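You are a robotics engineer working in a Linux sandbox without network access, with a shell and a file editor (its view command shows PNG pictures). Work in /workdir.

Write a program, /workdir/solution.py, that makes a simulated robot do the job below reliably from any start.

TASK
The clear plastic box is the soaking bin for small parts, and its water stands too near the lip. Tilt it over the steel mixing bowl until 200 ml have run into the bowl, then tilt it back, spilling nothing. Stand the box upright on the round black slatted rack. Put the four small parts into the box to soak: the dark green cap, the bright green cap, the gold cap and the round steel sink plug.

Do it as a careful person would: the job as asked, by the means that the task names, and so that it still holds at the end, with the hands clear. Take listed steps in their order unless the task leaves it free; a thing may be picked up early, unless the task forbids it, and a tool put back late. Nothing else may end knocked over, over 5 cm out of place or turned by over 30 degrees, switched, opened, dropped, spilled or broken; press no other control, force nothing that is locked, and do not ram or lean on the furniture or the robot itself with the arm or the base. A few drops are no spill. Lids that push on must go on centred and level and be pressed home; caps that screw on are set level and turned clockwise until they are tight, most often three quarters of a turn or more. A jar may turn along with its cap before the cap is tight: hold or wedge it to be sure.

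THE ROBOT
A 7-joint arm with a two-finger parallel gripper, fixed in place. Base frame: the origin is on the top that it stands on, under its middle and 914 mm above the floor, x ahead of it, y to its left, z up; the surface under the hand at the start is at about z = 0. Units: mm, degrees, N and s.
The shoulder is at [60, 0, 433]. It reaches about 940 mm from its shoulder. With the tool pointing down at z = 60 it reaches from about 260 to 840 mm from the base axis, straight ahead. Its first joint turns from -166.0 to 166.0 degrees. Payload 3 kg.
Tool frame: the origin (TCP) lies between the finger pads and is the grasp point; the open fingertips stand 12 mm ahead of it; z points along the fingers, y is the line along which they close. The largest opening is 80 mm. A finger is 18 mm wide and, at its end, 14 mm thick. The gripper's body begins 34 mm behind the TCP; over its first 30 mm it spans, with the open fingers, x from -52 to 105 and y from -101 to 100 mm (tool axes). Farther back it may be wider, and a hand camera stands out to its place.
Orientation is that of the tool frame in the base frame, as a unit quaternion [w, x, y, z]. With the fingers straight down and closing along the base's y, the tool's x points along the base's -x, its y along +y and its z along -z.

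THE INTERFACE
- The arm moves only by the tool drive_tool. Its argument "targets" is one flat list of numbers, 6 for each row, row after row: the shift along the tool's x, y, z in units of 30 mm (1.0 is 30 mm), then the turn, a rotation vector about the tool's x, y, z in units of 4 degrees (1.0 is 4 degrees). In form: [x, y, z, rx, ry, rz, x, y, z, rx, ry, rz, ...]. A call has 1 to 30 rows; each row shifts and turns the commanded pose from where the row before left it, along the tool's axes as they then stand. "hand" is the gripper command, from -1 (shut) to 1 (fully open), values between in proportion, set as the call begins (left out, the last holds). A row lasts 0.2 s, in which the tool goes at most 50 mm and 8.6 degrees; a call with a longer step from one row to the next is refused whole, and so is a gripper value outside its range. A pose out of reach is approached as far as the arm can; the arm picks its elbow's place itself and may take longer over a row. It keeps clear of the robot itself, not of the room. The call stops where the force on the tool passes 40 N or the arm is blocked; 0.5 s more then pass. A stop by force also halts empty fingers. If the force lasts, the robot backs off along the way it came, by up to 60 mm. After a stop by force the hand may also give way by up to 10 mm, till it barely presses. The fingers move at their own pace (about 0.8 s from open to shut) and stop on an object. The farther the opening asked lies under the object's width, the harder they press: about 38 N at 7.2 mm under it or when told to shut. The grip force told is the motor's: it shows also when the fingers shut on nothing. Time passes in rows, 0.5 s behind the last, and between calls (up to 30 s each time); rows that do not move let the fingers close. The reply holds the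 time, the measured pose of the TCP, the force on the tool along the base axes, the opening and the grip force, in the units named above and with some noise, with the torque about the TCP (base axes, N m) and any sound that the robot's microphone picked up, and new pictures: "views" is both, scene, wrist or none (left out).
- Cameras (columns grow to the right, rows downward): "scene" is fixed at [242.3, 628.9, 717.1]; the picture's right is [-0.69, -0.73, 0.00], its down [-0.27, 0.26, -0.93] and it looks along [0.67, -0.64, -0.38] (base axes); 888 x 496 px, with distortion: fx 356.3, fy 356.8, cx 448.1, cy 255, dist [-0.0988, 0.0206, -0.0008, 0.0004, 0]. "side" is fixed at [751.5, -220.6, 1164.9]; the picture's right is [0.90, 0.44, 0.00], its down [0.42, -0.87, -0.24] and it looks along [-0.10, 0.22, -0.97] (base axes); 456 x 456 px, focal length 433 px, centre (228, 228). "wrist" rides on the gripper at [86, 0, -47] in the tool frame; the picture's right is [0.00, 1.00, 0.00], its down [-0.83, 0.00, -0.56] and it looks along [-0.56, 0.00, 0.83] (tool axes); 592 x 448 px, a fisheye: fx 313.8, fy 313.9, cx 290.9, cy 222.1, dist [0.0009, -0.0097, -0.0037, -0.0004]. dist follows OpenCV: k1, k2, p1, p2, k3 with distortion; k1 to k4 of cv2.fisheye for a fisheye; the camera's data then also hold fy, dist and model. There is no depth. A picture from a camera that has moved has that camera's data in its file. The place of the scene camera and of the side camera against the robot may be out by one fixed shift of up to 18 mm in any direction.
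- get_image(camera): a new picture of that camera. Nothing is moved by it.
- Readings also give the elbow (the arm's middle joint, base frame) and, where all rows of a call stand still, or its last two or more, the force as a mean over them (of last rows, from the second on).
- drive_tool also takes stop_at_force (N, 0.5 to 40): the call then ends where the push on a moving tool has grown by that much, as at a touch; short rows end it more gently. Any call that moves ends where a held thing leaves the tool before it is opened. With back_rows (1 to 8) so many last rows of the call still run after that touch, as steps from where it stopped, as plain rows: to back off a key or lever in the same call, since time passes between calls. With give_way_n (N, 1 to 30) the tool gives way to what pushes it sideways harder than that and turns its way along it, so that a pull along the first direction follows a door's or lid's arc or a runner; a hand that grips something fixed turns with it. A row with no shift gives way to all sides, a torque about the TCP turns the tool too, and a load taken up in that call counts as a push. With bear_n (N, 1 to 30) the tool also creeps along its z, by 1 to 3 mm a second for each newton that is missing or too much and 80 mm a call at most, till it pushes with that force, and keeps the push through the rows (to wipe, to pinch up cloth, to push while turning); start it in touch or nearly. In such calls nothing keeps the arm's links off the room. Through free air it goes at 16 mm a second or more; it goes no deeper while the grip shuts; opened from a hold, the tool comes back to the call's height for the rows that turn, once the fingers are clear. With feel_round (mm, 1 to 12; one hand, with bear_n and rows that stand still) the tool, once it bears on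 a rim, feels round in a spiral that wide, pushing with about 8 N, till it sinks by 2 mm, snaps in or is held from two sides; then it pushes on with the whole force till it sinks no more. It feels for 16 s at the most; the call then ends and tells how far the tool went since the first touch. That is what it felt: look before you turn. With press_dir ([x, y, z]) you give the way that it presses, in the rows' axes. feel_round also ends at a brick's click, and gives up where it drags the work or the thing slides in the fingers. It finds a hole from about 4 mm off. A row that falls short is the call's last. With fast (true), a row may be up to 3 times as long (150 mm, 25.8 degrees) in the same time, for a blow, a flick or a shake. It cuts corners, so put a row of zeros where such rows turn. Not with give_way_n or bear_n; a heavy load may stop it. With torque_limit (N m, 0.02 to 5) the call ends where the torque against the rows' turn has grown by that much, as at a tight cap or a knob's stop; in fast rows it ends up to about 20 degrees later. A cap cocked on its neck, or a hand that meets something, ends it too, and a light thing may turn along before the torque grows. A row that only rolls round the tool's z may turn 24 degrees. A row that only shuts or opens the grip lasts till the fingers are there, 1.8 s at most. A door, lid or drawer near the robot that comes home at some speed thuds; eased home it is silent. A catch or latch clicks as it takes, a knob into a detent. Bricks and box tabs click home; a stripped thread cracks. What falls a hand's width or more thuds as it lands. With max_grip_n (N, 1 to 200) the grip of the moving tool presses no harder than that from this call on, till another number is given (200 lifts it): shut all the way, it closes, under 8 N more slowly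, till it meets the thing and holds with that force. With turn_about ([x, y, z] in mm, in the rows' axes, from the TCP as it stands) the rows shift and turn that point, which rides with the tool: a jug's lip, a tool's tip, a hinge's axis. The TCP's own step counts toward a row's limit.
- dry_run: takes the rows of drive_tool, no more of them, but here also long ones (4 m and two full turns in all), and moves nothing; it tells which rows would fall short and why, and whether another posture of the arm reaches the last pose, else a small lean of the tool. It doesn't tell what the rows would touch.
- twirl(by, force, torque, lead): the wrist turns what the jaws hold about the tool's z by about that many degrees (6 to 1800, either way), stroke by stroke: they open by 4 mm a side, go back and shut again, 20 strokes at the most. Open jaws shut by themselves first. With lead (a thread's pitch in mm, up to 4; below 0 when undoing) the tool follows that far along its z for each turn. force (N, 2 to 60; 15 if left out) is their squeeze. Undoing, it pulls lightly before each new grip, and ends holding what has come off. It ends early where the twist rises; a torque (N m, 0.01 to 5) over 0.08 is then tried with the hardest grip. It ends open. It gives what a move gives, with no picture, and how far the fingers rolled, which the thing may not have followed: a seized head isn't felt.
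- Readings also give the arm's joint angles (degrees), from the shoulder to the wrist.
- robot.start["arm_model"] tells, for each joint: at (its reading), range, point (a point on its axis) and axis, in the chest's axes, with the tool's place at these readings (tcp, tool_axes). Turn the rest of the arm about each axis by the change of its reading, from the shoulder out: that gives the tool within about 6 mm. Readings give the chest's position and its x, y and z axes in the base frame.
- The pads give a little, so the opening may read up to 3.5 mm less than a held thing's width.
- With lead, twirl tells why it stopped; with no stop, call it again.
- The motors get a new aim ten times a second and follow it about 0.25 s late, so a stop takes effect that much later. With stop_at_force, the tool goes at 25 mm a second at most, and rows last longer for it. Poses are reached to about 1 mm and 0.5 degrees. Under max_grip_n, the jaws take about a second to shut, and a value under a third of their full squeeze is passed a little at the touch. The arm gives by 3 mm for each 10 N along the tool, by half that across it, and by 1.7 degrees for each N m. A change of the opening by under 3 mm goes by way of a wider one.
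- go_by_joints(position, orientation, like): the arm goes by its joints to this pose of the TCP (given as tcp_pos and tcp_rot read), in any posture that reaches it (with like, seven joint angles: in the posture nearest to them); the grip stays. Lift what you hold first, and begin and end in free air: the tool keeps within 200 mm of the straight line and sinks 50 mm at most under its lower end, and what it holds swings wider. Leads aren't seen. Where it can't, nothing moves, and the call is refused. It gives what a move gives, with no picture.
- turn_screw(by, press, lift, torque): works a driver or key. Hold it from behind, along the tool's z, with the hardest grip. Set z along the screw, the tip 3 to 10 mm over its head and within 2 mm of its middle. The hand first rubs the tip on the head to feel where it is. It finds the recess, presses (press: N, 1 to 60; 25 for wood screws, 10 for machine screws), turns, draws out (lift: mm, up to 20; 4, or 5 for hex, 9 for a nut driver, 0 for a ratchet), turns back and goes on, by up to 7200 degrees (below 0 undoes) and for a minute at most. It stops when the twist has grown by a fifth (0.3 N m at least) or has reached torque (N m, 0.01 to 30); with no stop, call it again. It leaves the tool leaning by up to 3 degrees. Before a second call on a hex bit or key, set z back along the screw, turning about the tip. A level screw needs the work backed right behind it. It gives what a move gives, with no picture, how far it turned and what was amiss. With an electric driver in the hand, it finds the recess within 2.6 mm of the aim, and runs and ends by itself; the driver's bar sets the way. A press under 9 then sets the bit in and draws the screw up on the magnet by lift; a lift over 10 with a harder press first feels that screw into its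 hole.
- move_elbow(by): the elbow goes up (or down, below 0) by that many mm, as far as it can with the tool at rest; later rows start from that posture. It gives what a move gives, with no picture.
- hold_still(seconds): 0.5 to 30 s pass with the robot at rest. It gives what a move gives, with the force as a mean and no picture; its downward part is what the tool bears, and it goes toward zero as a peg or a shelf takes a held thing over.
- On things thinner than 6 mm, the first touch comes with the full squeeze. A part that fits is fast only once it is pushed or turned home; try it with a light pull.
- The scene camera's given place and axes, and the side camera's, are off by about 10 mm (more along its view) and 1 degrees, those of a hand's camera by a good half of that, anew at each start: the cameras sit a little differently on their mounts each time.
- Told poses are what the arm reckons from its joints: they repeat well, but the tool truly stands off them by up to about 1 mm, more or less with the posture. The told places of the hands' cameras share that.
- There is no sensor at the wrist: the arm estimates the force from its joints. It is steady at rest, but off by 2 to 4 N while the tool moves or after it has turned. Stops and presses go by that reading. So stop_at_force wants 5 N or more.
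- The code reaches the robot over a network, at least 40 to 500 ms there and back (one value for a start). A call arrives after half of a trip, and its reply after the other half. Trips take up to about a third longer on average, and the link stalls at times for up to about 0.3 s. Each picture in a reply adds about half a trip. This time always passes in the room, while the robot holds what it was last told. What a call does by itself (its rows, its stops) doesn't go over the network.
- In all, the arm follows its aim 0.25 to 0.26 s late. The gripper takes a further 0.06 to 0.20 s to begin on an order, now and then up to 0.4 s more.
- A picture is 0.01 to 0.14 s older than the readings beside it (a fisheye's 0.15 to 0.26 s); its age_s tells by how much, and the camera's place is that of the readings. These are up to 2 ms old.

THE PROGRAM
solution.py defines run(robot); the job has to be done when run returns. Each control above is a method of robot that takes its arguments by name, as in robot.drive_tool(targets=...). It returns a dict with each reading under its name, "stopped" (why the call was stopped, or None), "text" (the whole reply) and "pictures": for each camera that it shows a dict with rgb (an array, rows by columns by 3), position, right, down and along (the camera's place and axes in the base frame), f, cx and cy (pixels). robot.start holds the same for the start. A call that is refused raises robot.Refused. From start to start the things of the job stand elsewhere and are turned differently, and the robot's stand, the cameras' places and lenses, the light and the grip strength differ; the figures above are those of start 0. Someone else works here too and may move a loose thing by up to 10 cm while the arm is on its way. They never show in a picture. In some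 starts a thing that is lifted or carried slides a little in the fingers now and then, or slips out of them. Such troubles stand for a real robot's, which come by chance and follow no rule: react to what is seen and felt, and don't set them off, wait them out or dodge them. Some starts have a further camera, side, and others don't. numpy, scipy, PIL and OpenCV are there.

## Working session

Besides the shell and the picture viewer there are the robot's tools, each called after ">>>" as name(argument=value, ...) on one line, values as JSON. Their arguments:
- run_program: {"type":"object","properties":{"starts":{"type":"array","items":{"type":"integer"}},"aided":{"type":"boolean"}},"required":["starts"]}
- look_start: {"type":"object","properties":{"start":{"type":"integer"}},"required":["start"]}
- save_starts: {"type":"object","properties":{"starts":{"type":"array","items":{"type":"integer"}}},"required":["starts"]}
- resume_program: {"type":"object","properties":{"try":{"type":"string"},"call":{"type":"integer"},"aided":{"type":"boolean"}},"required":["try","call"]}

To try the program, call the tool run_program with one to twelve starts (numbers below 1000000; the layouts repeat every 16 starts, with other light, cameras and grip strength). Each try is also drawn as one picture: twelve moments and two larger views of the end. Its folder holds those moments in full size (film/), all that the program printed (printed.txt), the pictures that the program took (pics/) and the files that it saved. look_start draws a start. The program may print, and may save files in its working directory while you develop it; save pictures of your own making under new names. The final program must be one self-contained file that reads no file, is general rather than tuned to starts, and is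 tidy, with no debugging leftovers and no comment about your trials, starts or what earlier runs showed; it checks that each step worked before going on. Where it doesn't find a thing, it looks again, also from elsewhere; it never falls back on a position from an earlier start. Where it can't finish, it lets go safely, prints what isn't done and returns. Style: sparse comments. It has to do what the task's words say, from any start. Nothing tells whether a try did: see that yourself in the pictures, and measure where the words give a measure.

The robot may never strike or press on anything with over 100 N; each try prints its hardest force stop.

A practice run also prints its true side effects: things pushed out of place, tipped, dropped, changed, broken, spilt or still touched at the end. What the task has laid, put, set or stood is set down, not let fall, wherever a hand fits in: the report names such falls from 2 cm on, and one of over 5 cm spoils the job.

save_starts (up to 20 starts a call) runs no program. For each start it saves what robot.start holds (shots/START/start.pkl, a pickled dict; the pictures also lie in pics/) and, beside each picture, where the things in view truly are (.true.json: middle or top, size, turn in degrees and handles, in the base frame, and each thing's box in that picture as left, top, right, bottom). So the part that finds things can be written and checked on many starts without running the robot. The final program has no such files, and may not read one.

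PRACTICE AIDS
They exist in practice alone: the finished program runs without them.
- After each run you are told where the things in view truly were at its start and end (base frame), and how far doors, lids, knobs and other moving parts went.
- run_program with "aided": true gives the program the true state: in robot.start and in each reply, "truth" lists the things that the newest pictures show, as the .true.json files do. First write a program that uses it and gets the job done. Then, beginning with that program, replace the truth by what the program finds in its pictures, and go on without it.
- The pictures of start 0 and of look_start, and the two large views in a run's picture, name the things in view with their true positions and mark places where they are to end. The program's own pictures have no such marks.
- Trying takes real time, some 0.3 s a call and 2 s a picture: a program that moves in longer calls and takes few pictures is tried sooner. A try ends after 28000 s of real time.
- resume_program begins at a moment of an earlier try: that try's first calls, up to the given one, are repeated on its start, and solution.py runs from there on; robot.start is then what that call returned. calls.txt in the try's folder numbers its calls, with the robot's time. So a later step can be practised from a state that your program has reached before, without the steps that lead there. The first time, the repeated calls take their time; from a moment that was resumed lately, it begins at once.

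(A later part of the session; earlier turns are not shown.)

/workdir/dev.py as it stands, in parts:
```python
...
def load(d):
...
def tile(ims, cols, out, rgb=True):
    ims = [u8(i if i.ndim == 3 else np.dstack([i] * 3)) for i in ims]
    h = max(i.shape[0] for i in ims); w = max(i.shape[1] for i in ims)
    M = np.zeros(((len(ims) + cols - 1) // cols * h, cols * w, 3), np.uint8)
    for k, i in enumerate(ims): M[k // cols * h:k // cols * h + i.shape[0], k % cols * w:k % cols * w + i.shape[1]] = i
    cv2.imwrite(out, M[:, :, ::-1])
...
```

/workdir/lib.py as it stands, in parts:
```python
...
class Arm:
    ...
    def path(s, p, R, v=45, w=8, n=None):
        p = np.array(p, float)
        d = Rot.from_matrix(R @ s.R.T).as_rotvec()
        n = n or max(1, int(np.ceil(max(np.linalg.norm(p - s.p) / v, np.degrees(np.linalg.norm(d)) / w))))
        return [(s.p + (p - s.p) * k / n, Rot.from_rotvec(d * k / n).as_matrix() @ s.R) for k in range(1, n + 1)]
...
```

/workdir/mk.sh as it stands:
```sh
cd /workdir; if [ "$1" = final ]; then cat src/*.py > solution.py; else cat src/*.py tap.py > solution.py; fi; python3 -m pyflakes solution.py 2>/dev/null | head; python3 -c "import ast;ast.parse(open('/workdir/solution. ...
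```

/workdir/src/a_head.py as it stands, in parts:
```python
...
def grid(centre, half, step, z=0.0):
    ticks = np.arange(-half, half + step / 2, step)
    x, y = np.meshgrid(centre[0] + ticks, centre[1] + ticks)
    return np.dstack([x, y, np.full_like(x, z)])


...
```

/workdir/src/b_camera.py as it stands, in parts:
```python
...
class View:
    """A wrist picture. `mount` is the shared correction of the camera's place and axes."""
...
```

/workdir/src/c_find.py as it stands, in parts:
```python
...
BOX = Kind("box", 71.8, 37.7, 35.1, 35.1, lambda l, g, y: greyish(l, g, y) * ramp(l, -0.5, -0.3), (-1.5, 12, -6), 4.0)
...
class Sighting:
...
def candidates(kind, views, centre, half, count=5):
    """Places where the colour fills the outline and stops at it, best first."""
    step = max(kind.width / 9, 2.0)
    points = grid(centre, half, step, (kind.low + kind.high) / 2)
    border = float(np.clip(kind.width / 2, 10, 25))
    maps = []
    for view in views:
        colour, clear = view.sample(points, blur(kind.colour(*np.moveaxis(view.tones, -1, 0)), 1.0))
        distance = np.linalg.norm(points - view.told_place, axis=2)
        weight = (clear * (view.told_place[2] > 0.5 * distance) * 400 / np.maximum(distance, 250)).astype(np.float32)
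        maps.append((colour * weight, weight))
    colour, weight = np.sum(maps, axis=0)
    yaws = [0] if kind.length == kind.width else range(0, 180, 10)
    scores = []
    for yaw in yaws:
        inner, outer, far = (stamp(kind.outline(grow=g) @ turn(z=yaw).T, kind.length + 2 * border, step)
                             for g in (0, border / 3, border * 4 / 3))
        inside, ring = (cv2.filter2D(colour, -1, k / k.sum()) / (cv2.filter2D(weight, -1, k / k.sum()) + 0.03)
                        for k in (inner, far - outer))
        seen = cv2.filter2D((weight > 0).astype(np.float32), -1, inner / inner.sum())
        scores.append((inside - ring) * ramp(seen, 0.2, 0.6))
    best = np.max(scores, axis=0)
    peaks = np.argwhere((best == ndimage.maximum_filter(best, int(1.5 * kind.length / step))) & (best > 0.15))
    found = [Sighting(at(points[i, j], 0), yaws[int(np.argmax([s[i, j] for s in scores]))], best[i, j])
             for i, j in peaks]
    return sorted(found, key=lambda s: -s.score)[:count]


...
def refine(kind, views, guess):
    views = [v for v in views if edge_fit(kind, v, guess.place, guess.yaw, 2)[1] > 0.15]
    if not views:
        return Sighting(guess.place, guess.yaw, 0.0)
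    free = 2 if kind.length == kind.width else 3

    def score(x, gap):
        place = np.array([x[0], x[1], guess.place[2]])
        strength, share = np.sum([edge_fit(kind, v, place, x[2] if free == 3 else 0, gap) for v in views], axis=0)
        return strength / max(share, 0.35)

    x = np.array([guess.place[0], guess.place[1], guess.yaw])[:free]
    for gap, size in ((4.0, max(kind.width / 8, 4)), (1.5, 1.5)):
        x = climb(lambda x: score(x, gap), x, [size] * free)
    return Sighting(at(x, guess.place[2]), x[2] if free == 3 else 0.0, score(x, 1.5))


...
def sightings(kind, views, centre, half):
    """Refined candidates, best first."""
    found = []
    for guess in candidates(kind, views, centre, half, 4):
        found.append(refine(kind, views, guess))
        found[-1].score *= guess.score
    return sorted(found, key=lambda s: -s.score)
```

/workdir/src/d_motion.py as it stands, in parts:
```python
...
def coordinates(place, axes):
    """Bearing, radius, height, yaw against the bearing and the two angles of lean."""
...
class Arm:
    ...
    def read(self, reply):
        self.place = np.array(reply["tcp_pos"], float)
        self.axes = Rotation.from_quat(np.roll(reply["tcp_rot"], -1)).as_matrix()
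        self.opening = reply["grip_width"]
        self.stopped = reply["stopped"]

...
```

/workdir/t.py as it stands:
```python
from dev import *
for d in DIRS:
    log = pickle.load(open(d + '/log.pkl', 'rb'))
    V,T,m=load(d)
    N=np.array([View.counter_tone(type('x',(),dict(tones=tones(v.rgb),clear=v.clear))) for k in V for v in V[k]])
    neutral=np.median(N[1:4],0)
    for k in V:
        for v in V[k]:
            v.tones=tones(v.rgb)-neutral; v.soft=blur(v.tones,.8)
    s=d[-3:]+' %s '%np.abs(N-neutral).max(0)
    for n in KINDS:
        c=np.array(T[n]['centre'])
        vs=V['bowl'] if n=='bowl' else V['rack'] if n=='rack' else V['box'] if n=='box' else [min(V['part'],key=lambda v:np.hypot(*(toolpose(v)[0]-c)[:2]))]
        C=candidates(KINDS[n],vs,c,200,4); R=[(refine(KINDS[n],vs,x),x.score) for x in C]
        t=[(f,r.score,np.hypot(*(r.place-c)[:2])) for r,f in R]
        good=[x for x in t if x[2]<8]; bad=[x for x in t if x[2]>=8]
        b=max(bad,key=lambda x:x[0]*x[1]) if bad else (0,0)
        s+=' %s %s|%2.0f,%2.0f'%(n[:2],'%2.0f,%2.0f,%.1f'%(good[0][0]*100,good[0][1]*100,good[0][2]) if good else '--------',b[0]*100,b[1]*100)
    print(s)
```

```bash
cd /workdir && cat >> dev.py <<'EOF'

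from scipy.spatial.transform import Rotation as Rot
def short(t):
    n = t['name']
    if n == 'lid': n = 'gold' if max(t['size']) > 32.5 else 'bright'
    return {'food box': 'box', 'steel mixing bowl': 'bowl', 'trivet': 'rack', 'green bottle cap': 'dark'}.get(n, n)
def tap(d):
    if not os.path.exists(str(d)): d = sorted(glob.glob(f'/workdir/runs/*_start{d}'))[-1]
    L = pickle.load(open(d + '/tap.pkl', 'rb')); T = {}
    for e in L:
        e['now'] = {short(t): t for t in e['o'].get('truth', [])}
        T = {**T, **e['now']}; e['T'] = T
    return L
def rgb_of(e): return cv2.imdecode(np.frombuffer(e['o']['wrist']['png'], np.uint8), 1)
def view_of(e, L=None):
    st = (L[-1] if L else e)['state']
    return View(dict(e['o']['wrist'], rgb=rgb_of(e)), e['o']['grip_width'], st.get('mount', np.zeros(6)), st.get('neutral'))
def tcp_of(e): return np.array(e['o']['tcp_pos']), Rot.from_quat(np.roll(e['o']['tcp_rot'], -1)).as_matrix()
def show(L, a=0, b=999, thing=None):
    for e in L[a:b]:
        o = e['o']
        if 'tcp_pos' not in o: print(e['n'], e['name'], o); continue
        c = coordinates(*tcp_of(e)); t = e['now'].get(thing)
        print(e['n'], '%.0f' % o['time'], e['tag'], {k[:4]: v if isinstance(v, str) else round(v, 2) for k, v in e['kw'].items()}, o['tcp_pos'], c[3:].round(), 'w', o['grip_width'], 'F', o['wrist_force'][2], o['stopped'] or '', (t['centre'], t['yaw'], t['tilt'], t['foot_top_z']) if t else '')
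def sheet(L, ns, cols=3, scale=1, out='/workdir/v/m.png'):
    ims = []
    for n in ns:
        im = cv2.resize(rgb_of(L[n]), None, fx=scale, fy=scale, interpolation=cv2.INTER_AREA); cv2.putText(im, str(n), (2, 14), 0, .5, (255, 255, 0)); ims.append(im)
    tile(ims, cols, out)
EOF
python3 -c "
from dev import *
L=tap(116); show(L,0,32)
for e in L[12:32]: print(e['n'],e['state']['seen'].get('box'),e['state']['mount'])
sheet(L,[e['n'] for e in L[12:32] if 'wrist' in e['o']][:9],3,.8)
"
```

```text
0 0  {} [405.7, -101.7, 455.7] [16. -0.  0.] w 79.9 F 0.0  
1 3 get_bearings/survey/move/go {'targ': 10} [427.9, -308.6, 430.0] [ 0.  0. 15.] w 79.9 F 0.7  
2 4 get_bearings/survey {'targ': 1, 'view': 'wrist'} [428.1, -308.2, 430.1] [ 0.  0. 15.] w 79.9 F 0.5  
3 7 get_bearings/survey/move/go {'targ': 12} [540.6, 0.1, 430.2] [-0.  0. 15.] w 79.9 F -1.0  
4 8 get_bearings/survey {'targ': 1, 'view': 'wrist'} [540.6, -0.2, 430.0] [-0.  0. 15.] w 79.9 F -1.2  
5 12 get_bearings/survey/move/go {'targ': 12} [426.5, 307.3, 430.1] [ 0.  0. 15.] w 79.9 F 0.4  
6 13 get_bearings/survey {'targ': 1, 'view': 'wrist'} [426.8, 307.0, 430.2] [ 0.  0. 15.] w 79.9 F 0.1  
7 30 get_bearings/find/look_at/move/go {'targ': 17} [349.0, -155.3, 260.7] [-0.  0.  3.] w 79.9 F 1.2  
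8 31 get_bearings/find/look_at {'targ': 1, 'view': 'wrist'} [349.4, -155.2, 260.9] [-0.  0.  3.] w 79.9 F 0.6  
9 35 get_bearings/find/look_at/move/go {'targ': 14} [752.2, -105.2, 338.8] [-0. -0.  0.] w 79.9 F 0.6  
10 36 get_bearings/find/look_at {'targ': 1, 'view': 'wrist'} [752.1, -105.5, 338.6] [-0. -0.  0.] w 79.9 F 0.5  
11 39 get_bearings/find/look_at/move/go {'targ': 9} [578.8, -177.2, 259.9] [ 0.  0. -0.] w 79.9 F 0.0  
12 40 get_bearings/find/look_at {'targ': 1, 'view': 'wrist'} [579.0, -177.0, 260.0] [-0.  0. -0.] w 79.9 F -0.1  
13 43 get_bearings/look_at/move/go {'targ': 5} [573.4, -176.3, 190.2] [ 0. -0.  0.] w 79.9 F 0.3  
14 44 get_bearings/look_at {'targ': 1, 'view': 'wrist'} [573.6, -176.3, 190.6] [ 0. -0.  0.] w 79.9 F -0.1  
15 48 get_bearings/look_at/move/go {'targ': 18} [573.7, -176.6, 190.0] [100.   0.  -0.] w 79.9 F -0.8  
16 50 get_bearings/look_at {'targ': 1, 'view': 'wrist'} [573.8, -176.5, 190.2] [100.   0.  -0.] w 79.9 F -0.8  
17 53 take_box/move/go {'targ': 4, 'hand': -0.1} [567.7, -178.6, 190.2] [101.   1.  -5.] w 36.3 F -1.2  
18 55 take_box/move/go {'targ': 5} [568.4, -178.8, 149.5] [101.   1.  -5.] w 36.3 F -0.9  
19 56 take_box {'targ': 1, 'view': 'wrist'} [568.3, -178.9, 149.6] [101.   1.  -5.] w 36.3 F -1.2  
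20 58 take_box/rise/go {'targ': 5} [568.1, -178.8, 190.1] [101.   1.  -5.] w 36.3 F -2.5  
21 63 take_box/find/look_at/move/go {'targ': 18} [578.3, -174.7, 260.2] [ 0.  0. -0.] w 36.3 F 0.3  
22 64 take_box/find/look_at {'targ': 1, 'view': 'wrist'} [578.1, -174.8, 259.9] [ 0.  0. -0.] w 36.3 F -0.1  
23 70 take_box/move/go {'targ': 18, 'hand': -0.1} [567.6, -178.9, 190.2] [101.   1.  -5.] w 36.3 F -0.8  
24 71 take_box/move/go {'targ': 5} [569.1, -178.6, 149.9] [101.   1.  -5.] w 36.3 F 0.2  
25 72 take_box {'targ': 1, 'view': 'wrist'} [569.1, -178.7, 150.1] [101.   1.  -5.] w 36.3 F 0.3  
26 74 take_box/rise/go {'targ': 4} [568.4, -178.5, 189.6] [101.   1.  -5.] w 36.3 F -1.7  
27 79 take_box/find/look_at/move/go {'targ': 18} [579.3, -174.9, 260.3] [-0. -0. -1.] w 36.3 F -0.3  
28 80 take_box/find/look_at {'targ': 1, 'view': 'wrist'} [579.3, -174.8, 260.1] [-0. -0. -1.] w 36.3 F -0.4  
29 85 take_box/move/go {'targ': 18, 'hand': -0.1} [568.1, -177.9, 190.0] [100.   1.  -5.] w 36.3 F -0.5  
30 87 take_box/move/go {'targ': 5} [568.5, -178.1, 149.8] [101.   1.  -5.] w 36.3 F 0.3  
31 88 take_box {'targ': 1, 'view': 'wrist'} [568.4, -178.2, 149.9] [101.   1.  -5.] w 36.3 F 0.2  
12 None [ 0.5   4.54  0.98  0.04 -0.2   0.93]
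13 (array([ 602.31, -186.32,    0.  ]), np.float64(90.33702347056808), np.float64(0.3562989371848643)) [ 0.5   4.54  0.98  0.04 -0.2   0.93]
14 (array([ 602.31, -186.32,    0.  ]), np.float64(90.33702347056808), np.float64(0.3562989371848643)) [ 0.5   4.54  0.98  0.04 -0.2   0.93]
15 (array([ 602.31, -186.32,    0.  ]), np.float64(90.33702347056808), np.float64(0.3562989371848643)) [ 0.5   4.54  0.98  0.04 -0.2   0.93]
16 (array([ 602.31, -186.32,    0.  ]), np.float64(90.33702347056808), np.float64(0.3562989371848643)) [ 0.5   4.54  0.98  0.04 -0.2   0.93]
17 (array([ 607.03, -184.58,    0.  ]), np.float64(81.39639714997622), np.float64(0.663705267851333)) [ 1.7   3.49  1.25 -0.01 -0.11  0.75]
18 (array([ 607.03, -184.58,    0.  ]), np.float64(81.39639714997622), np.float64(0.663705267851333)) [ 1.7   3.49  1.25 -0.01 -0.11  0.75]
19 (array([ 607.03, -184.58,    0.  ]), np.float64(81.39639714997622), np.float64(0.663705267851333)) [ 1.7   3.49  1.25 -0.01 -0.11  0.75]
20 (array([ 607.03, -184.58,    0.  ]), np.float64(81.39639714997622), np.float64(0.663705267851333)) [ 1.7   3.49  1.25 -0.01 -0.11  0.75]
21 None [ 1.7   3.49  1.25 -0.01 -0.11  0.75]
22 None [ 1.7   3.49  1.25 -0.01 -0.11  0.75]
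23 (array([ 607.3 , -184.56,    0.  ]), np.float64(81.48413086252991), np.float64(0.6280342087921499)) [ 1.7   3.49  1.25 -0.01 -0.11  0.75]
24 (array([ 607.3 , -184.56,    0.  ]), np.float64(81.48413086252991), np.float64(0.6280342087921499)) [ 1.7   3.49  1.25 -0.01 -0.11  0.75]
25 (array([ 607.3 , -184.56,    0.  ]), np.float64(81.48413086252991), np.float64(0.6280342087921499)) [ 1.7   3.49  1.25 -0.01 -0.11  0.75]
26 (array([ 607.3 , -184.56,    0.  ]), np.float64(81.48413086252991), np.float64(0.6280342087921499)) [ 1.7   3.49  1.25 -0.01 -0.11  0.75]
27 None [ 1.7   3.49  1.25 -0.01 -0.11  0.75]
28 None [ 1.7   3.49  1.25 -0.01 -0.11  0.75]
29 (array([ 607.16, -184.31,    0.  ]), np.float64(81.29431160819536), np.float64(0.6300939599006022)) [ 1.7   3.49  1.25 -0.01 -0.11  0.75]
30 (array([ 607.16, -184.31,    0.  ]), np.float64(81.29431160819536), np.float64(0.6300939599006022)) [ 1.7   3.49  1.25 -0.01 -0.11  0.75]
31 (array([ 607.16, -184.31,    0.  ]), np.float64(81.29431160819536), np.float64(0.6300939599006022)) [ 1.7   3.49  1.25 -0.01 -0.11  0.75]
```

View /workdir/v/m.png

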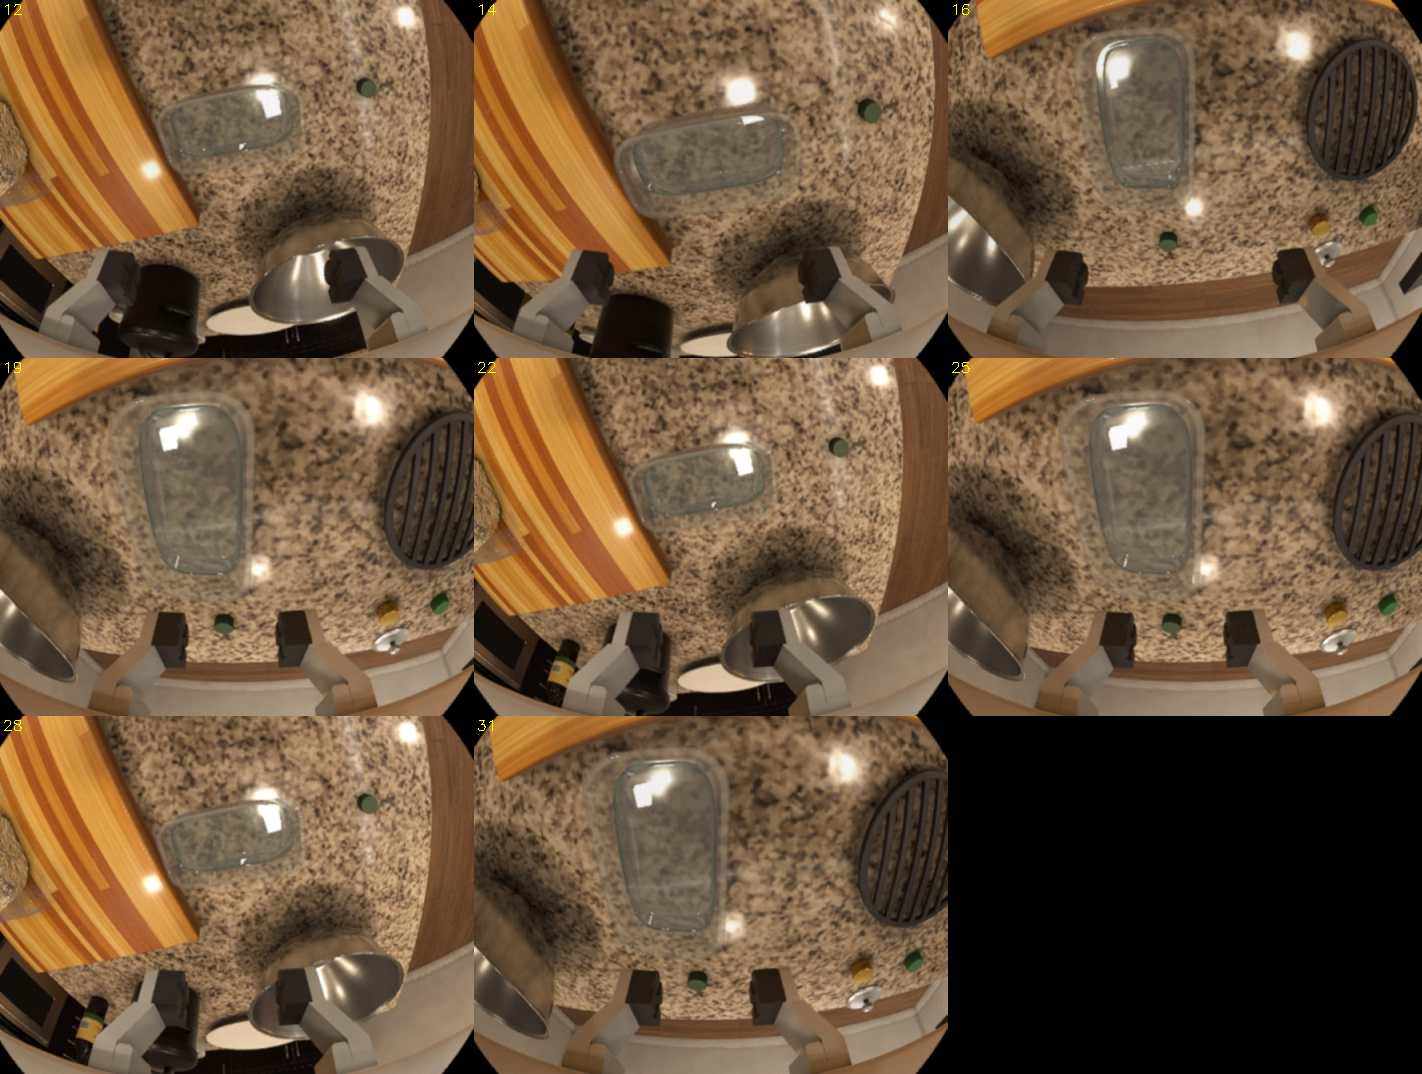

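```bash
cd /workdir && python3 - <<'EOF'
s=open('src/c_find.py').read()
s=s.replace('''    points = grid(centre, half, step, (kind.low + kind.high) / 2)
    border = float(np.clip(kind.width / 2, 10, 25))
''','''    border = float(np.clip(kind.width / 2, 10, 25))
    points = grid(centre, half + kind.length + 2 * border, step, (kind.low + kind.high) / 2)
''').replace('''    best = np.max(scores, axis=0)
''','''    best = np.max(scores, axis=0) * (np.abs(points[..., :2] - centre[:2]).max(2) <= half)
''').replace('''    x = np.array([guess.place[0], guess.place[1], guess.yaw])[:free]
''','''    x = np.array([guess.place[0], guess.place[1], guess.yaw])[:free]
    if free == 3:
        x = max((x + step for step in itertools.product((-6, 0, 6), repeat=3)), key=lambda x: score(x, 5.0))
''')
open('src/c_find.py','w').write(s)
EOF
python3 t.py | cut -c1-4,120-; python3 -c "
from dev import *
L=tap(116)
for n in (12,14,16,19): print(sightings(BOX,[view_of(L[n],L)],np.array([607,-184]),40))"; sh mk.sh
```

```text
100  65,57,2.5| 0, 0 bo 75,78,0.8|24,19
101  70,74,1.3| 0, 0 bo 69,74,0.4|20,23
102  67,61,1.7| 0, 0 bo 87,84,0.1|22,26
103  62,55,0.8| 0, 0 bo 76,83,0.6|24,23
104  64,59,2.0| 0, 0 bo 83,84,0.2|18,36
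105  80,81,1.6| 0, 0 bo 81,86,0.3|26,32
106  81,78,4.2| 0, 0 bo 79,86,1.5|36,26
107  68,79,0.8| 0, 0 bo 70,88,0.5|33,19
108  79,74,0.9| 0, 0 bo 68,82,1.1|32,18
109  81,85,3.9| 0, 0 bo 81,87,0.8|33,41
110  66,43,3.4| 0, 0 bo 64,86,0.6|19,16
111  57,58,1.8| 0, 0 bo 73,74,0.6|28,25
112  67,67,2.0| 0, 0 bo 78,86,1.2|52,38
113  71,54,3.2| 0, 0 bo 71,84,0.9|23,30
114  78,82,2.6| 0, 0 bo 78,87,0.6|30,33
115  82,81,0.6| 0, 0 bo 80,89,0.3|38,57
[Sighting(place=array([ 606.98, -184.67,    0.  ]), yaw=np.float64(81.26808636312029), score=np.float64(0.6435405568953291))]
[Sighting(place=array([ 607.34, -184.66,    0.  ]), yaw=np.float64(81.26045803793598), score=np.float64(0.629063932427887))]
[Sighting(place=array([ 607.01, -184.57,    0.  ]), yaw=np.float64(81.3901324380594), score=np.float64(0.6631704032551377))]
[Sighting(place=array([ 606.54, -184.3 ,    0.  ]), yaw=np.float64(81.4653262937388), score=np.float64(0.6832641078586006))]
```

>>> run_program(starts=[116], aided=true)

```text
start 116: the program ran to its end; ended at 315 s after 135 calls; force stops 0; side effects: sink run sink drain1 plug is still touched; picture: runs/008_start116/film.png
truly, at the start (base frame, mm): food box middle [607.0, -184.0, 30.0], turned -98.0 degrees; steel mixing bowl middle [878.0, -116.0, 63.0], turned -89.0 degrees; trivet middle [356.0, -157.0, 9.0], turned -89.0 degrees; green bottle cap middle [620.0, 0.0, 8.0], turned 180.0 degrees; plug middle [362.0, 101.0, 14.0], turned -12.0 degrees; lid middle [400.0, 10.0, 10.0], turned 180.0 degrees; lid middle [300.0, 20.0, 9.0], turned 180.0 degrees
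truly, at the end (base frame, mm): food box middle [355.0, -156.0, 48.0], turned -150.0 degrees; steel mixing bowl middle [878.0, -116.0, 63.0], turned -89.0 degrees; trivet middle [356.0, -157.0, 9.0], turned -89.0 degrees; green bottle cap middle [322.0, -179.0, 30.0], turned -135.0 degrees; plug middle [395.0, -40.0, 126.0], turned -78.0 degrees; lid middle [334.0, -150.0, 40.0], turned -159.0 degrees; lid middle [351.0, -176.0, 31.0], turned 87.0 degrees; white enamel bowl middle [25.0, -265.0, 39.0], turned 180.0 degrees
{'stopped': None, 'text': 'every row is in reach', 'every row is in reach': '', 'truth': [{'name': 'food box', 'centre': [898.0, -17.0, 171.0], 'size': [162.0, 90.0, 61.0], 'yaw': -108.0, 'tilt': 0, 'foot_top_z': [140.0, 202.0]}, {'name': 'steel mixing bowl', 'centre': [878.0, -116.0, 63.0], 'size': [260.0, 256.0, 125.0], 'yaw': -89.0, 'tilt': 0, 'foot_top_z': [0.0, 125.0]}, {'name': 'trivet', 'centre': [356.0, -157.0, 9.0], 'size': [180.0, 180.0, 18.0], 'yaw': -89.0, 'tilt': 0, 'foot_top_z': [0.0, 18.0]}, {'name': 'green bottle cap', 'centre': [620.0, 0.0, 8.0], 'size': [25.0, 25.0, 16.0], 'yaw': 180.0, 'tilt': 0, 'foot_top_z': [0.0, 16.0]}, {'name': 'plug', 'centre': [362.0, 101.0, 14.0], 'size': [68.0, 68.0, 27.0], 'yaw': -12.0, 'tilt': 0, 'foot_top_z': [0.0, 27.0], 'handles': [[362.0, 101.0, 23.0]]}, {'name': 'lid', 'centre': [400.0, 10.0, 10.0], 'size': [33.0, 33.0, 20.0], 'yaw': 180.0, 'tilt': 0, 'foot_top_z': [0.0, 20.0]}, {'name': 'lid', 'centre': [300.0, 20.0, 9.0], 'size': [32.0, 32.0, 18.0], 'yaw': 180.0, 'tilt': 0, 'foot_top_z': [0.0, 18.0]}, {'name': 'black pot lid', 'centre': [924.0, -455.0, 167.0], 'size': [165.0, 165.0, 70.0], 'yaw': -156.0, 'tilt': 0, 'foot_top_z': [132.0, 202.0], 'handles': [[924.0, -455.0, 192.0]]}, {'name': 'serving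 platter', 'centre': [1155.0, -300.0, 14.0], 'size': [300.0, 207.0, 28.0], 'yaw': -90.0, 'tilt': 0, 'foot_top_z': [0.0, 28.0]}], 'pictures': {}}
Not done: the arm was held up (out of reach)
```

```bash
cd /workdir && python3 -c "
from dev import *
L=tap(116)
L=[e for e in L]
show(L,20,30,'box');show(L,34,58,'box'); show(L,64,80,'dark'); show(L,115,140,'plug')
print([e['n'] for e in L if 'wrist' in e['o']])
" | cut -c1-210 | grep -v "'view'"
```

```text
20 61 take_box/move/go {'targ': 5} [567.2, -178.4, 85.0] [101.   1.  -5.] w 36.3 F -0.1  ([607.0, -184.0, 30.0], -98.0, 0, [0.0, 61.0])
22 64 take_box/move/go {'targ': 4} [567.2, -188.6, 80.2] [102.   1.  -5.] w 36.3 F -1.3  ([607.0, -184.0, 30.0], -98.0, 0, [0.0, 61.0])
23 67 take_box/feel/go {'targ': 10, 'stop': 8.0} [566.6, -188.2, 46.3] [103.   1.  -5.] w 36.3 F 0.9  ([607.0, -184.0, 30.0], -98.0, 0, [0.0, 61.0])
25 71 take_box/grip {'targ': 5, 'hand': -1.0} [566.6, -187.9, 46.3] [103.   1.  -5.] w 2.9 F 0.2  ([607.0, -183.0, 30.0], -98.0, 0, [0.0, 61.0])
27 75 take_box/move/go {'targ': 11} [565.5, -188.9, 196.8] [103.   1.  -5.] w 2.9 F -3.4  ([605.0, -184.0, 181.0], -98.0, 0, [150.0, 212.0])
29 80 pour/move/go {'targ': 16} [857.0, -14.6, 186.7] [73. -1. -5.] w 2.9 F -2.4  ([897.0, -17.0, 171.0], -108.0, 0, [140.0, 202.0])
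35 93 pour {'targ': 20} [856.3, -15.8, 212.8] [ 72.  22. -12.] w 2.9 F -1.1  ([898.0, -13.0, 203.0], -108.0, 25, [141.0, 265.0])
37 99 pour {'targ': 20} [854.1, -21.2, 219.6] [ 72.  32. -15.] w 2.9 F -1.7  ([897.0, -16.0, 213.0], -108.0, 35, [141.0, 285.0])
39 105 pour {'targ': 18} [852.1, -26.1, 222.7] [ 72.  41. -18.] w 2.9 F 1.1  ([895.0, -20.0, 218.0], -108.0, 44, [140.0, 297.0])
40 112 pour {'seco': 6} [852.1, -26.3, 222.8] [ 72.  41. -18.] w 2.9 F 1.3  ([895.0, -21.0, 219.0], -108.0, 44, [140.0, 297.0])
42 119 pour {'targ': 25} [857.7, -13.6, 185.5] [73. -1. -5.] w 2.9 F -0.2  ([898.0, -16.0, 170.0], -108.0, 0, [139.0, 201.0])
43 122 pour {'seco': 2} [857.8, -13.7, 185.9] [73. -1. -5.] w 2.9 F -0.4  ([898.0, -16.0, 170.0], -108.0, 0, [139.0, 201.0])
45 128 stand_box/move/go {'targ': 20} [452.6, -210.9, 197.2] [90.  0. -5.] w 2.9 F 0.3  ([492.0, -220.0, 181.0], -118.0, 0, [150.0, 212.0])
47 134 stand_box/move/go {'targ': 9} [334.0, -123.3, 144.3] [57. -3. -4.] w 2.9 F -0.5  ([364.0, -150.0, 128.0], -148.0, 0, [97.0, 159.0])
49 137 stand_box/move/go {'targ': 6} [335.4, -123.8, 94.8] [57. -3. -4.] w 2.9 F -0.1  ([365.0, -151.0, 79.0], -148.0, 1, [48.0, 110.0])
51 141 stand_box/feel/go {'targ': 9, 'stop': 8.0} [335.2, -122.9, 69.3] [56. -3. -4.] w 2.9 F -1.2  ([364.0, -150.0, 53.0], -148.0, 0, [22.0, 84.0])
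52 144 stand_box/feel/go {'targ': 13, 'stop': 5} [334.7, -122.4, 64.9] [56. -3. -4.] w 2.9 F -1.6 stopped in row 8: the force on the tool changed by as much as was asked; the commanded pose now lies on the row'
53 146 stand_box/grip {'targ': 5, 'hand': -0.35} [334.6, -122.5, 64.7] [56. -3. -4.] w 25.9 F -0.4  ([364.0, -150.0, 48.0], -148.0, 0, [18.0, 79.0])
54 148 stand_box/move/go {'targ': 8} [334.2, -122.8, 104.7] [56. -3. -4.] w 25.9 F -0.9  ([364.0, -150.0, 48.0], -148.0, 0, [18.0, 79.0])
55 150 stand_box/rise/go {'targ': 5} [334.2, -122.8, 149.9] [56. -3. -4.] w 25.9 F -1.1  ([364.0, -150.0, 48.0], -148.0, 0, [18.0, 79.0])
57 155 soak/pick/find/look_at/move/go {'targ': 11} [592.1, 0.1, 259.9] [ 0. -0.  0.] w 25.9 F 0.0  ([364.0, -150.0, 48.0], -148.0, 0, [18.0, 79.0])
64 168 soak/pick/feel/go {'targ': 10, 'stop': 8.0} [619.7, -0.7, 16.7] [30. -0. -0.] w 47.9 F 0.5  ([620.0, 0.0, 8.0], 180.0, 0, [0.0, 16.0])
65 170 soak/pick/grip {'targ': 5, 'hand': -1.0} [619.6, -0.9, 16.5] [30. -0. -0.] w 24.2 F 0.3  ([620.0, 0.0, 8.0], -180.0, 0, [0.0, 16.0])
67 174 soak/pick/go {'targ': 8} [619.2, -0.3, 125.7] [30. -0. -0.] w 24.2 F -0.2  ([619.0, 0.0, 118.0], -180.0, 0, [110.0, 126.0])
68 176 soak/rise/go {'targ': 4} [618.8, -0.7, 135.1] [30. -0. -0.] w 24.2 F -0.2  ([619.0, 0.0, 127.0], -180.0, 0, [119.0, 135.0])
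69 179 soak/go {'targ': 12} [325.5, -174.0, 136.5] [110.   0.   0.] w 24.2 F -0.6  ([326.0, -174.0, 128.0], -133.0, 0, [120.0, 136.0])
71 182 soak/go {'targ': 4} [325.0, -174.9, 104.3] [111.  -0.  -0.] w 24.2 F 0.8  ([325.0, -175.0, 96.0], -133.0, 0, [88.0, 104.0])
72 186 soak/feel/go {'targ': 14, 'stop': 6} [324.8, -175.4, 50.8] [111.  -0.  -0.] w 24.2 F 0.3  ([325.0, -176.0, 42.0], -133.0, 0, [34.0, 50.0])
74 189 soak/grip {'targ': 5, 'hand': -0.19} [324.8, -175.4, 50.9] [111.  -0.  -0.] w 32.2 F 0.1  ([322.0, -178.0, 30.0], -134.0, 0, [22.0, 38.0])
76 193 soak/go {'targ': 8} [324.6, -175.3, 99.6] [111.  -0.  -0.] w 32.2 F -1.9  ([322.0, -178.0, 30.0], -134.0, 0, [22.0, 38.0])
77 195 soak/rise/go {'targ': 5} [324.3, -175.7, 150.2] [111.  -0.  -0.] w 32.2 F 0.1  ([322.0, -178.0, 30.0], -134.0, 0, [22.0, 38.0])
79 200 soak/pick/find/look_at/move/go {'targ': 14} [389.6, 25.8, 260.2] [-0.  0. 20.] w 32.2 F -1.3  ([322.0, -178.0, 30.0], -134.0, 0, [22.0, 38.0])
115 274 soak/go {'targ': 4} [333.9, -150.4, 105.3] [-29.   0.   0.] w 31.8 F -0.3  ([362.0, 101.0, 14.0], -12.0, 0, [0.0, 27.0])
116 277 soak/feel/go {'targ': 14, 'stop': 6} [334.0, -150.2, 55.0] [-29.  -0.   0.] w 31.6 F -1.8 stopped in row 13: the force on the tool changed by as much as was asked; the commanded pose now lies on the row
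118 281 soak/grip {'targ': 5, 'hand': -0.01} [334.0, -150.3, 55.1] [-29.  -0.   0.] w 39.8 F -1.5  ([362.0, 101.0, 14.0], -12.0, 0, [0.0, 27.0])
120 284 soak/go {'targ': 7} [334.0, -150.7, 100.4] [-29.  -0.   0.] w 39.8 F -1.4  ([362.0, 101.0, 14.0], -12.0, 0, [0.0, 27.0])
121 286 soak/rise/go {'targ': 5} [333.5, -150.3, 149.4] [-29.   0.   0.] w 39.8 F -3.6  ([362.0, 101.0, 14.0], -12.0, 0, [0.0, 27.0])
123 291 soak/pick/find/look_at/move/go {'targ': 14} [371.9, 106.2, 260.0] [-0. -0.  6.] w 39.8 F -2.2  ([362.0, 101.0, 14.0], -12.0, 0, [0.0, 27.0])
125 295 soak/pick/move/go {'targ': 8, 'hand': 0.07} [360.4, 101.3, 161.3] [30.  0.  0.] w 42.7 F -1.5  ([362.0, 101.0, 14.0], -12.0, 0, [0.0, 27.0])
127 298 soak/pick/move/go {'targ': 6, 'hand': 0.07} [361.4, 100.4, 76.0] [30.  0.  0.] w 42.7 F -2.1  ([362.0, 101.0, 14.0], -12.0, 0, [0.0, 27.0])
129 302 soak/pick/move/go {'targ': 4} [361.1, 100.9, 61.1] [30. -0. -0.] w 42.7 F -2.2  ([362.0, 101.0, 14.0], -12.0, 0, [0.0, 27.0])
130 304 soak/pick/feel/go {'targ': 11, 'stop': 8.0} [361.9, 101.1, 25.6] [30.  0. -0.] w 42.7 F 1.0  ([362.0, 101.0, 14.0], -12.0, 0, [0.0, 27.0])
131 307 soak/pick/grip {'targ': 5, 'hand': -1.0} [361.9, 101.1, 25.8] [30. -0. -0.] w 20.0 F 1.2  ([362.0, 101.0, 14.0], -12.0, 0, [0.0, 27.0])
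133 311 soak/pick/go {'targ': 8} [361.7, 100.6, 135.5] [30. -0.  0.] w 20.0 F -1.6  ([361.0, 101.0, 123.0], -12.0, 0, [110.0, 137.0])
134 314 soak/go {'targ': 19} [395.7, -47.3, 133.3] [-11.  -0.  -0.] w 20.0 F 0.4  ([396.0, -47.0, 121.0], -79.0, 0, [107.0, 135.0])
135 315 soak/pick/find/look_at/move/go {'targ': 9} [394.8, -40.9, 138.4] [-10.   0.  -0.] w 20.0 F 0.3  ([395.0, -40.0, 126.0], -78.0, 1, [112.0, 140.0])
[0, 2, 4, 6, 8, 10, 12, 14, 16, 19, 21, 24, 26, 28, 30, 34, 36, 38, 41, 44, 46, 48, 50, 56, 58, 60, 62, 66, 70, 73, 75, 78, 80, 82, 84, 88, 92, 95, 97, 100, 102, 104, 106, 110, 114, 117, 119, 122, 124, 126, 128
```

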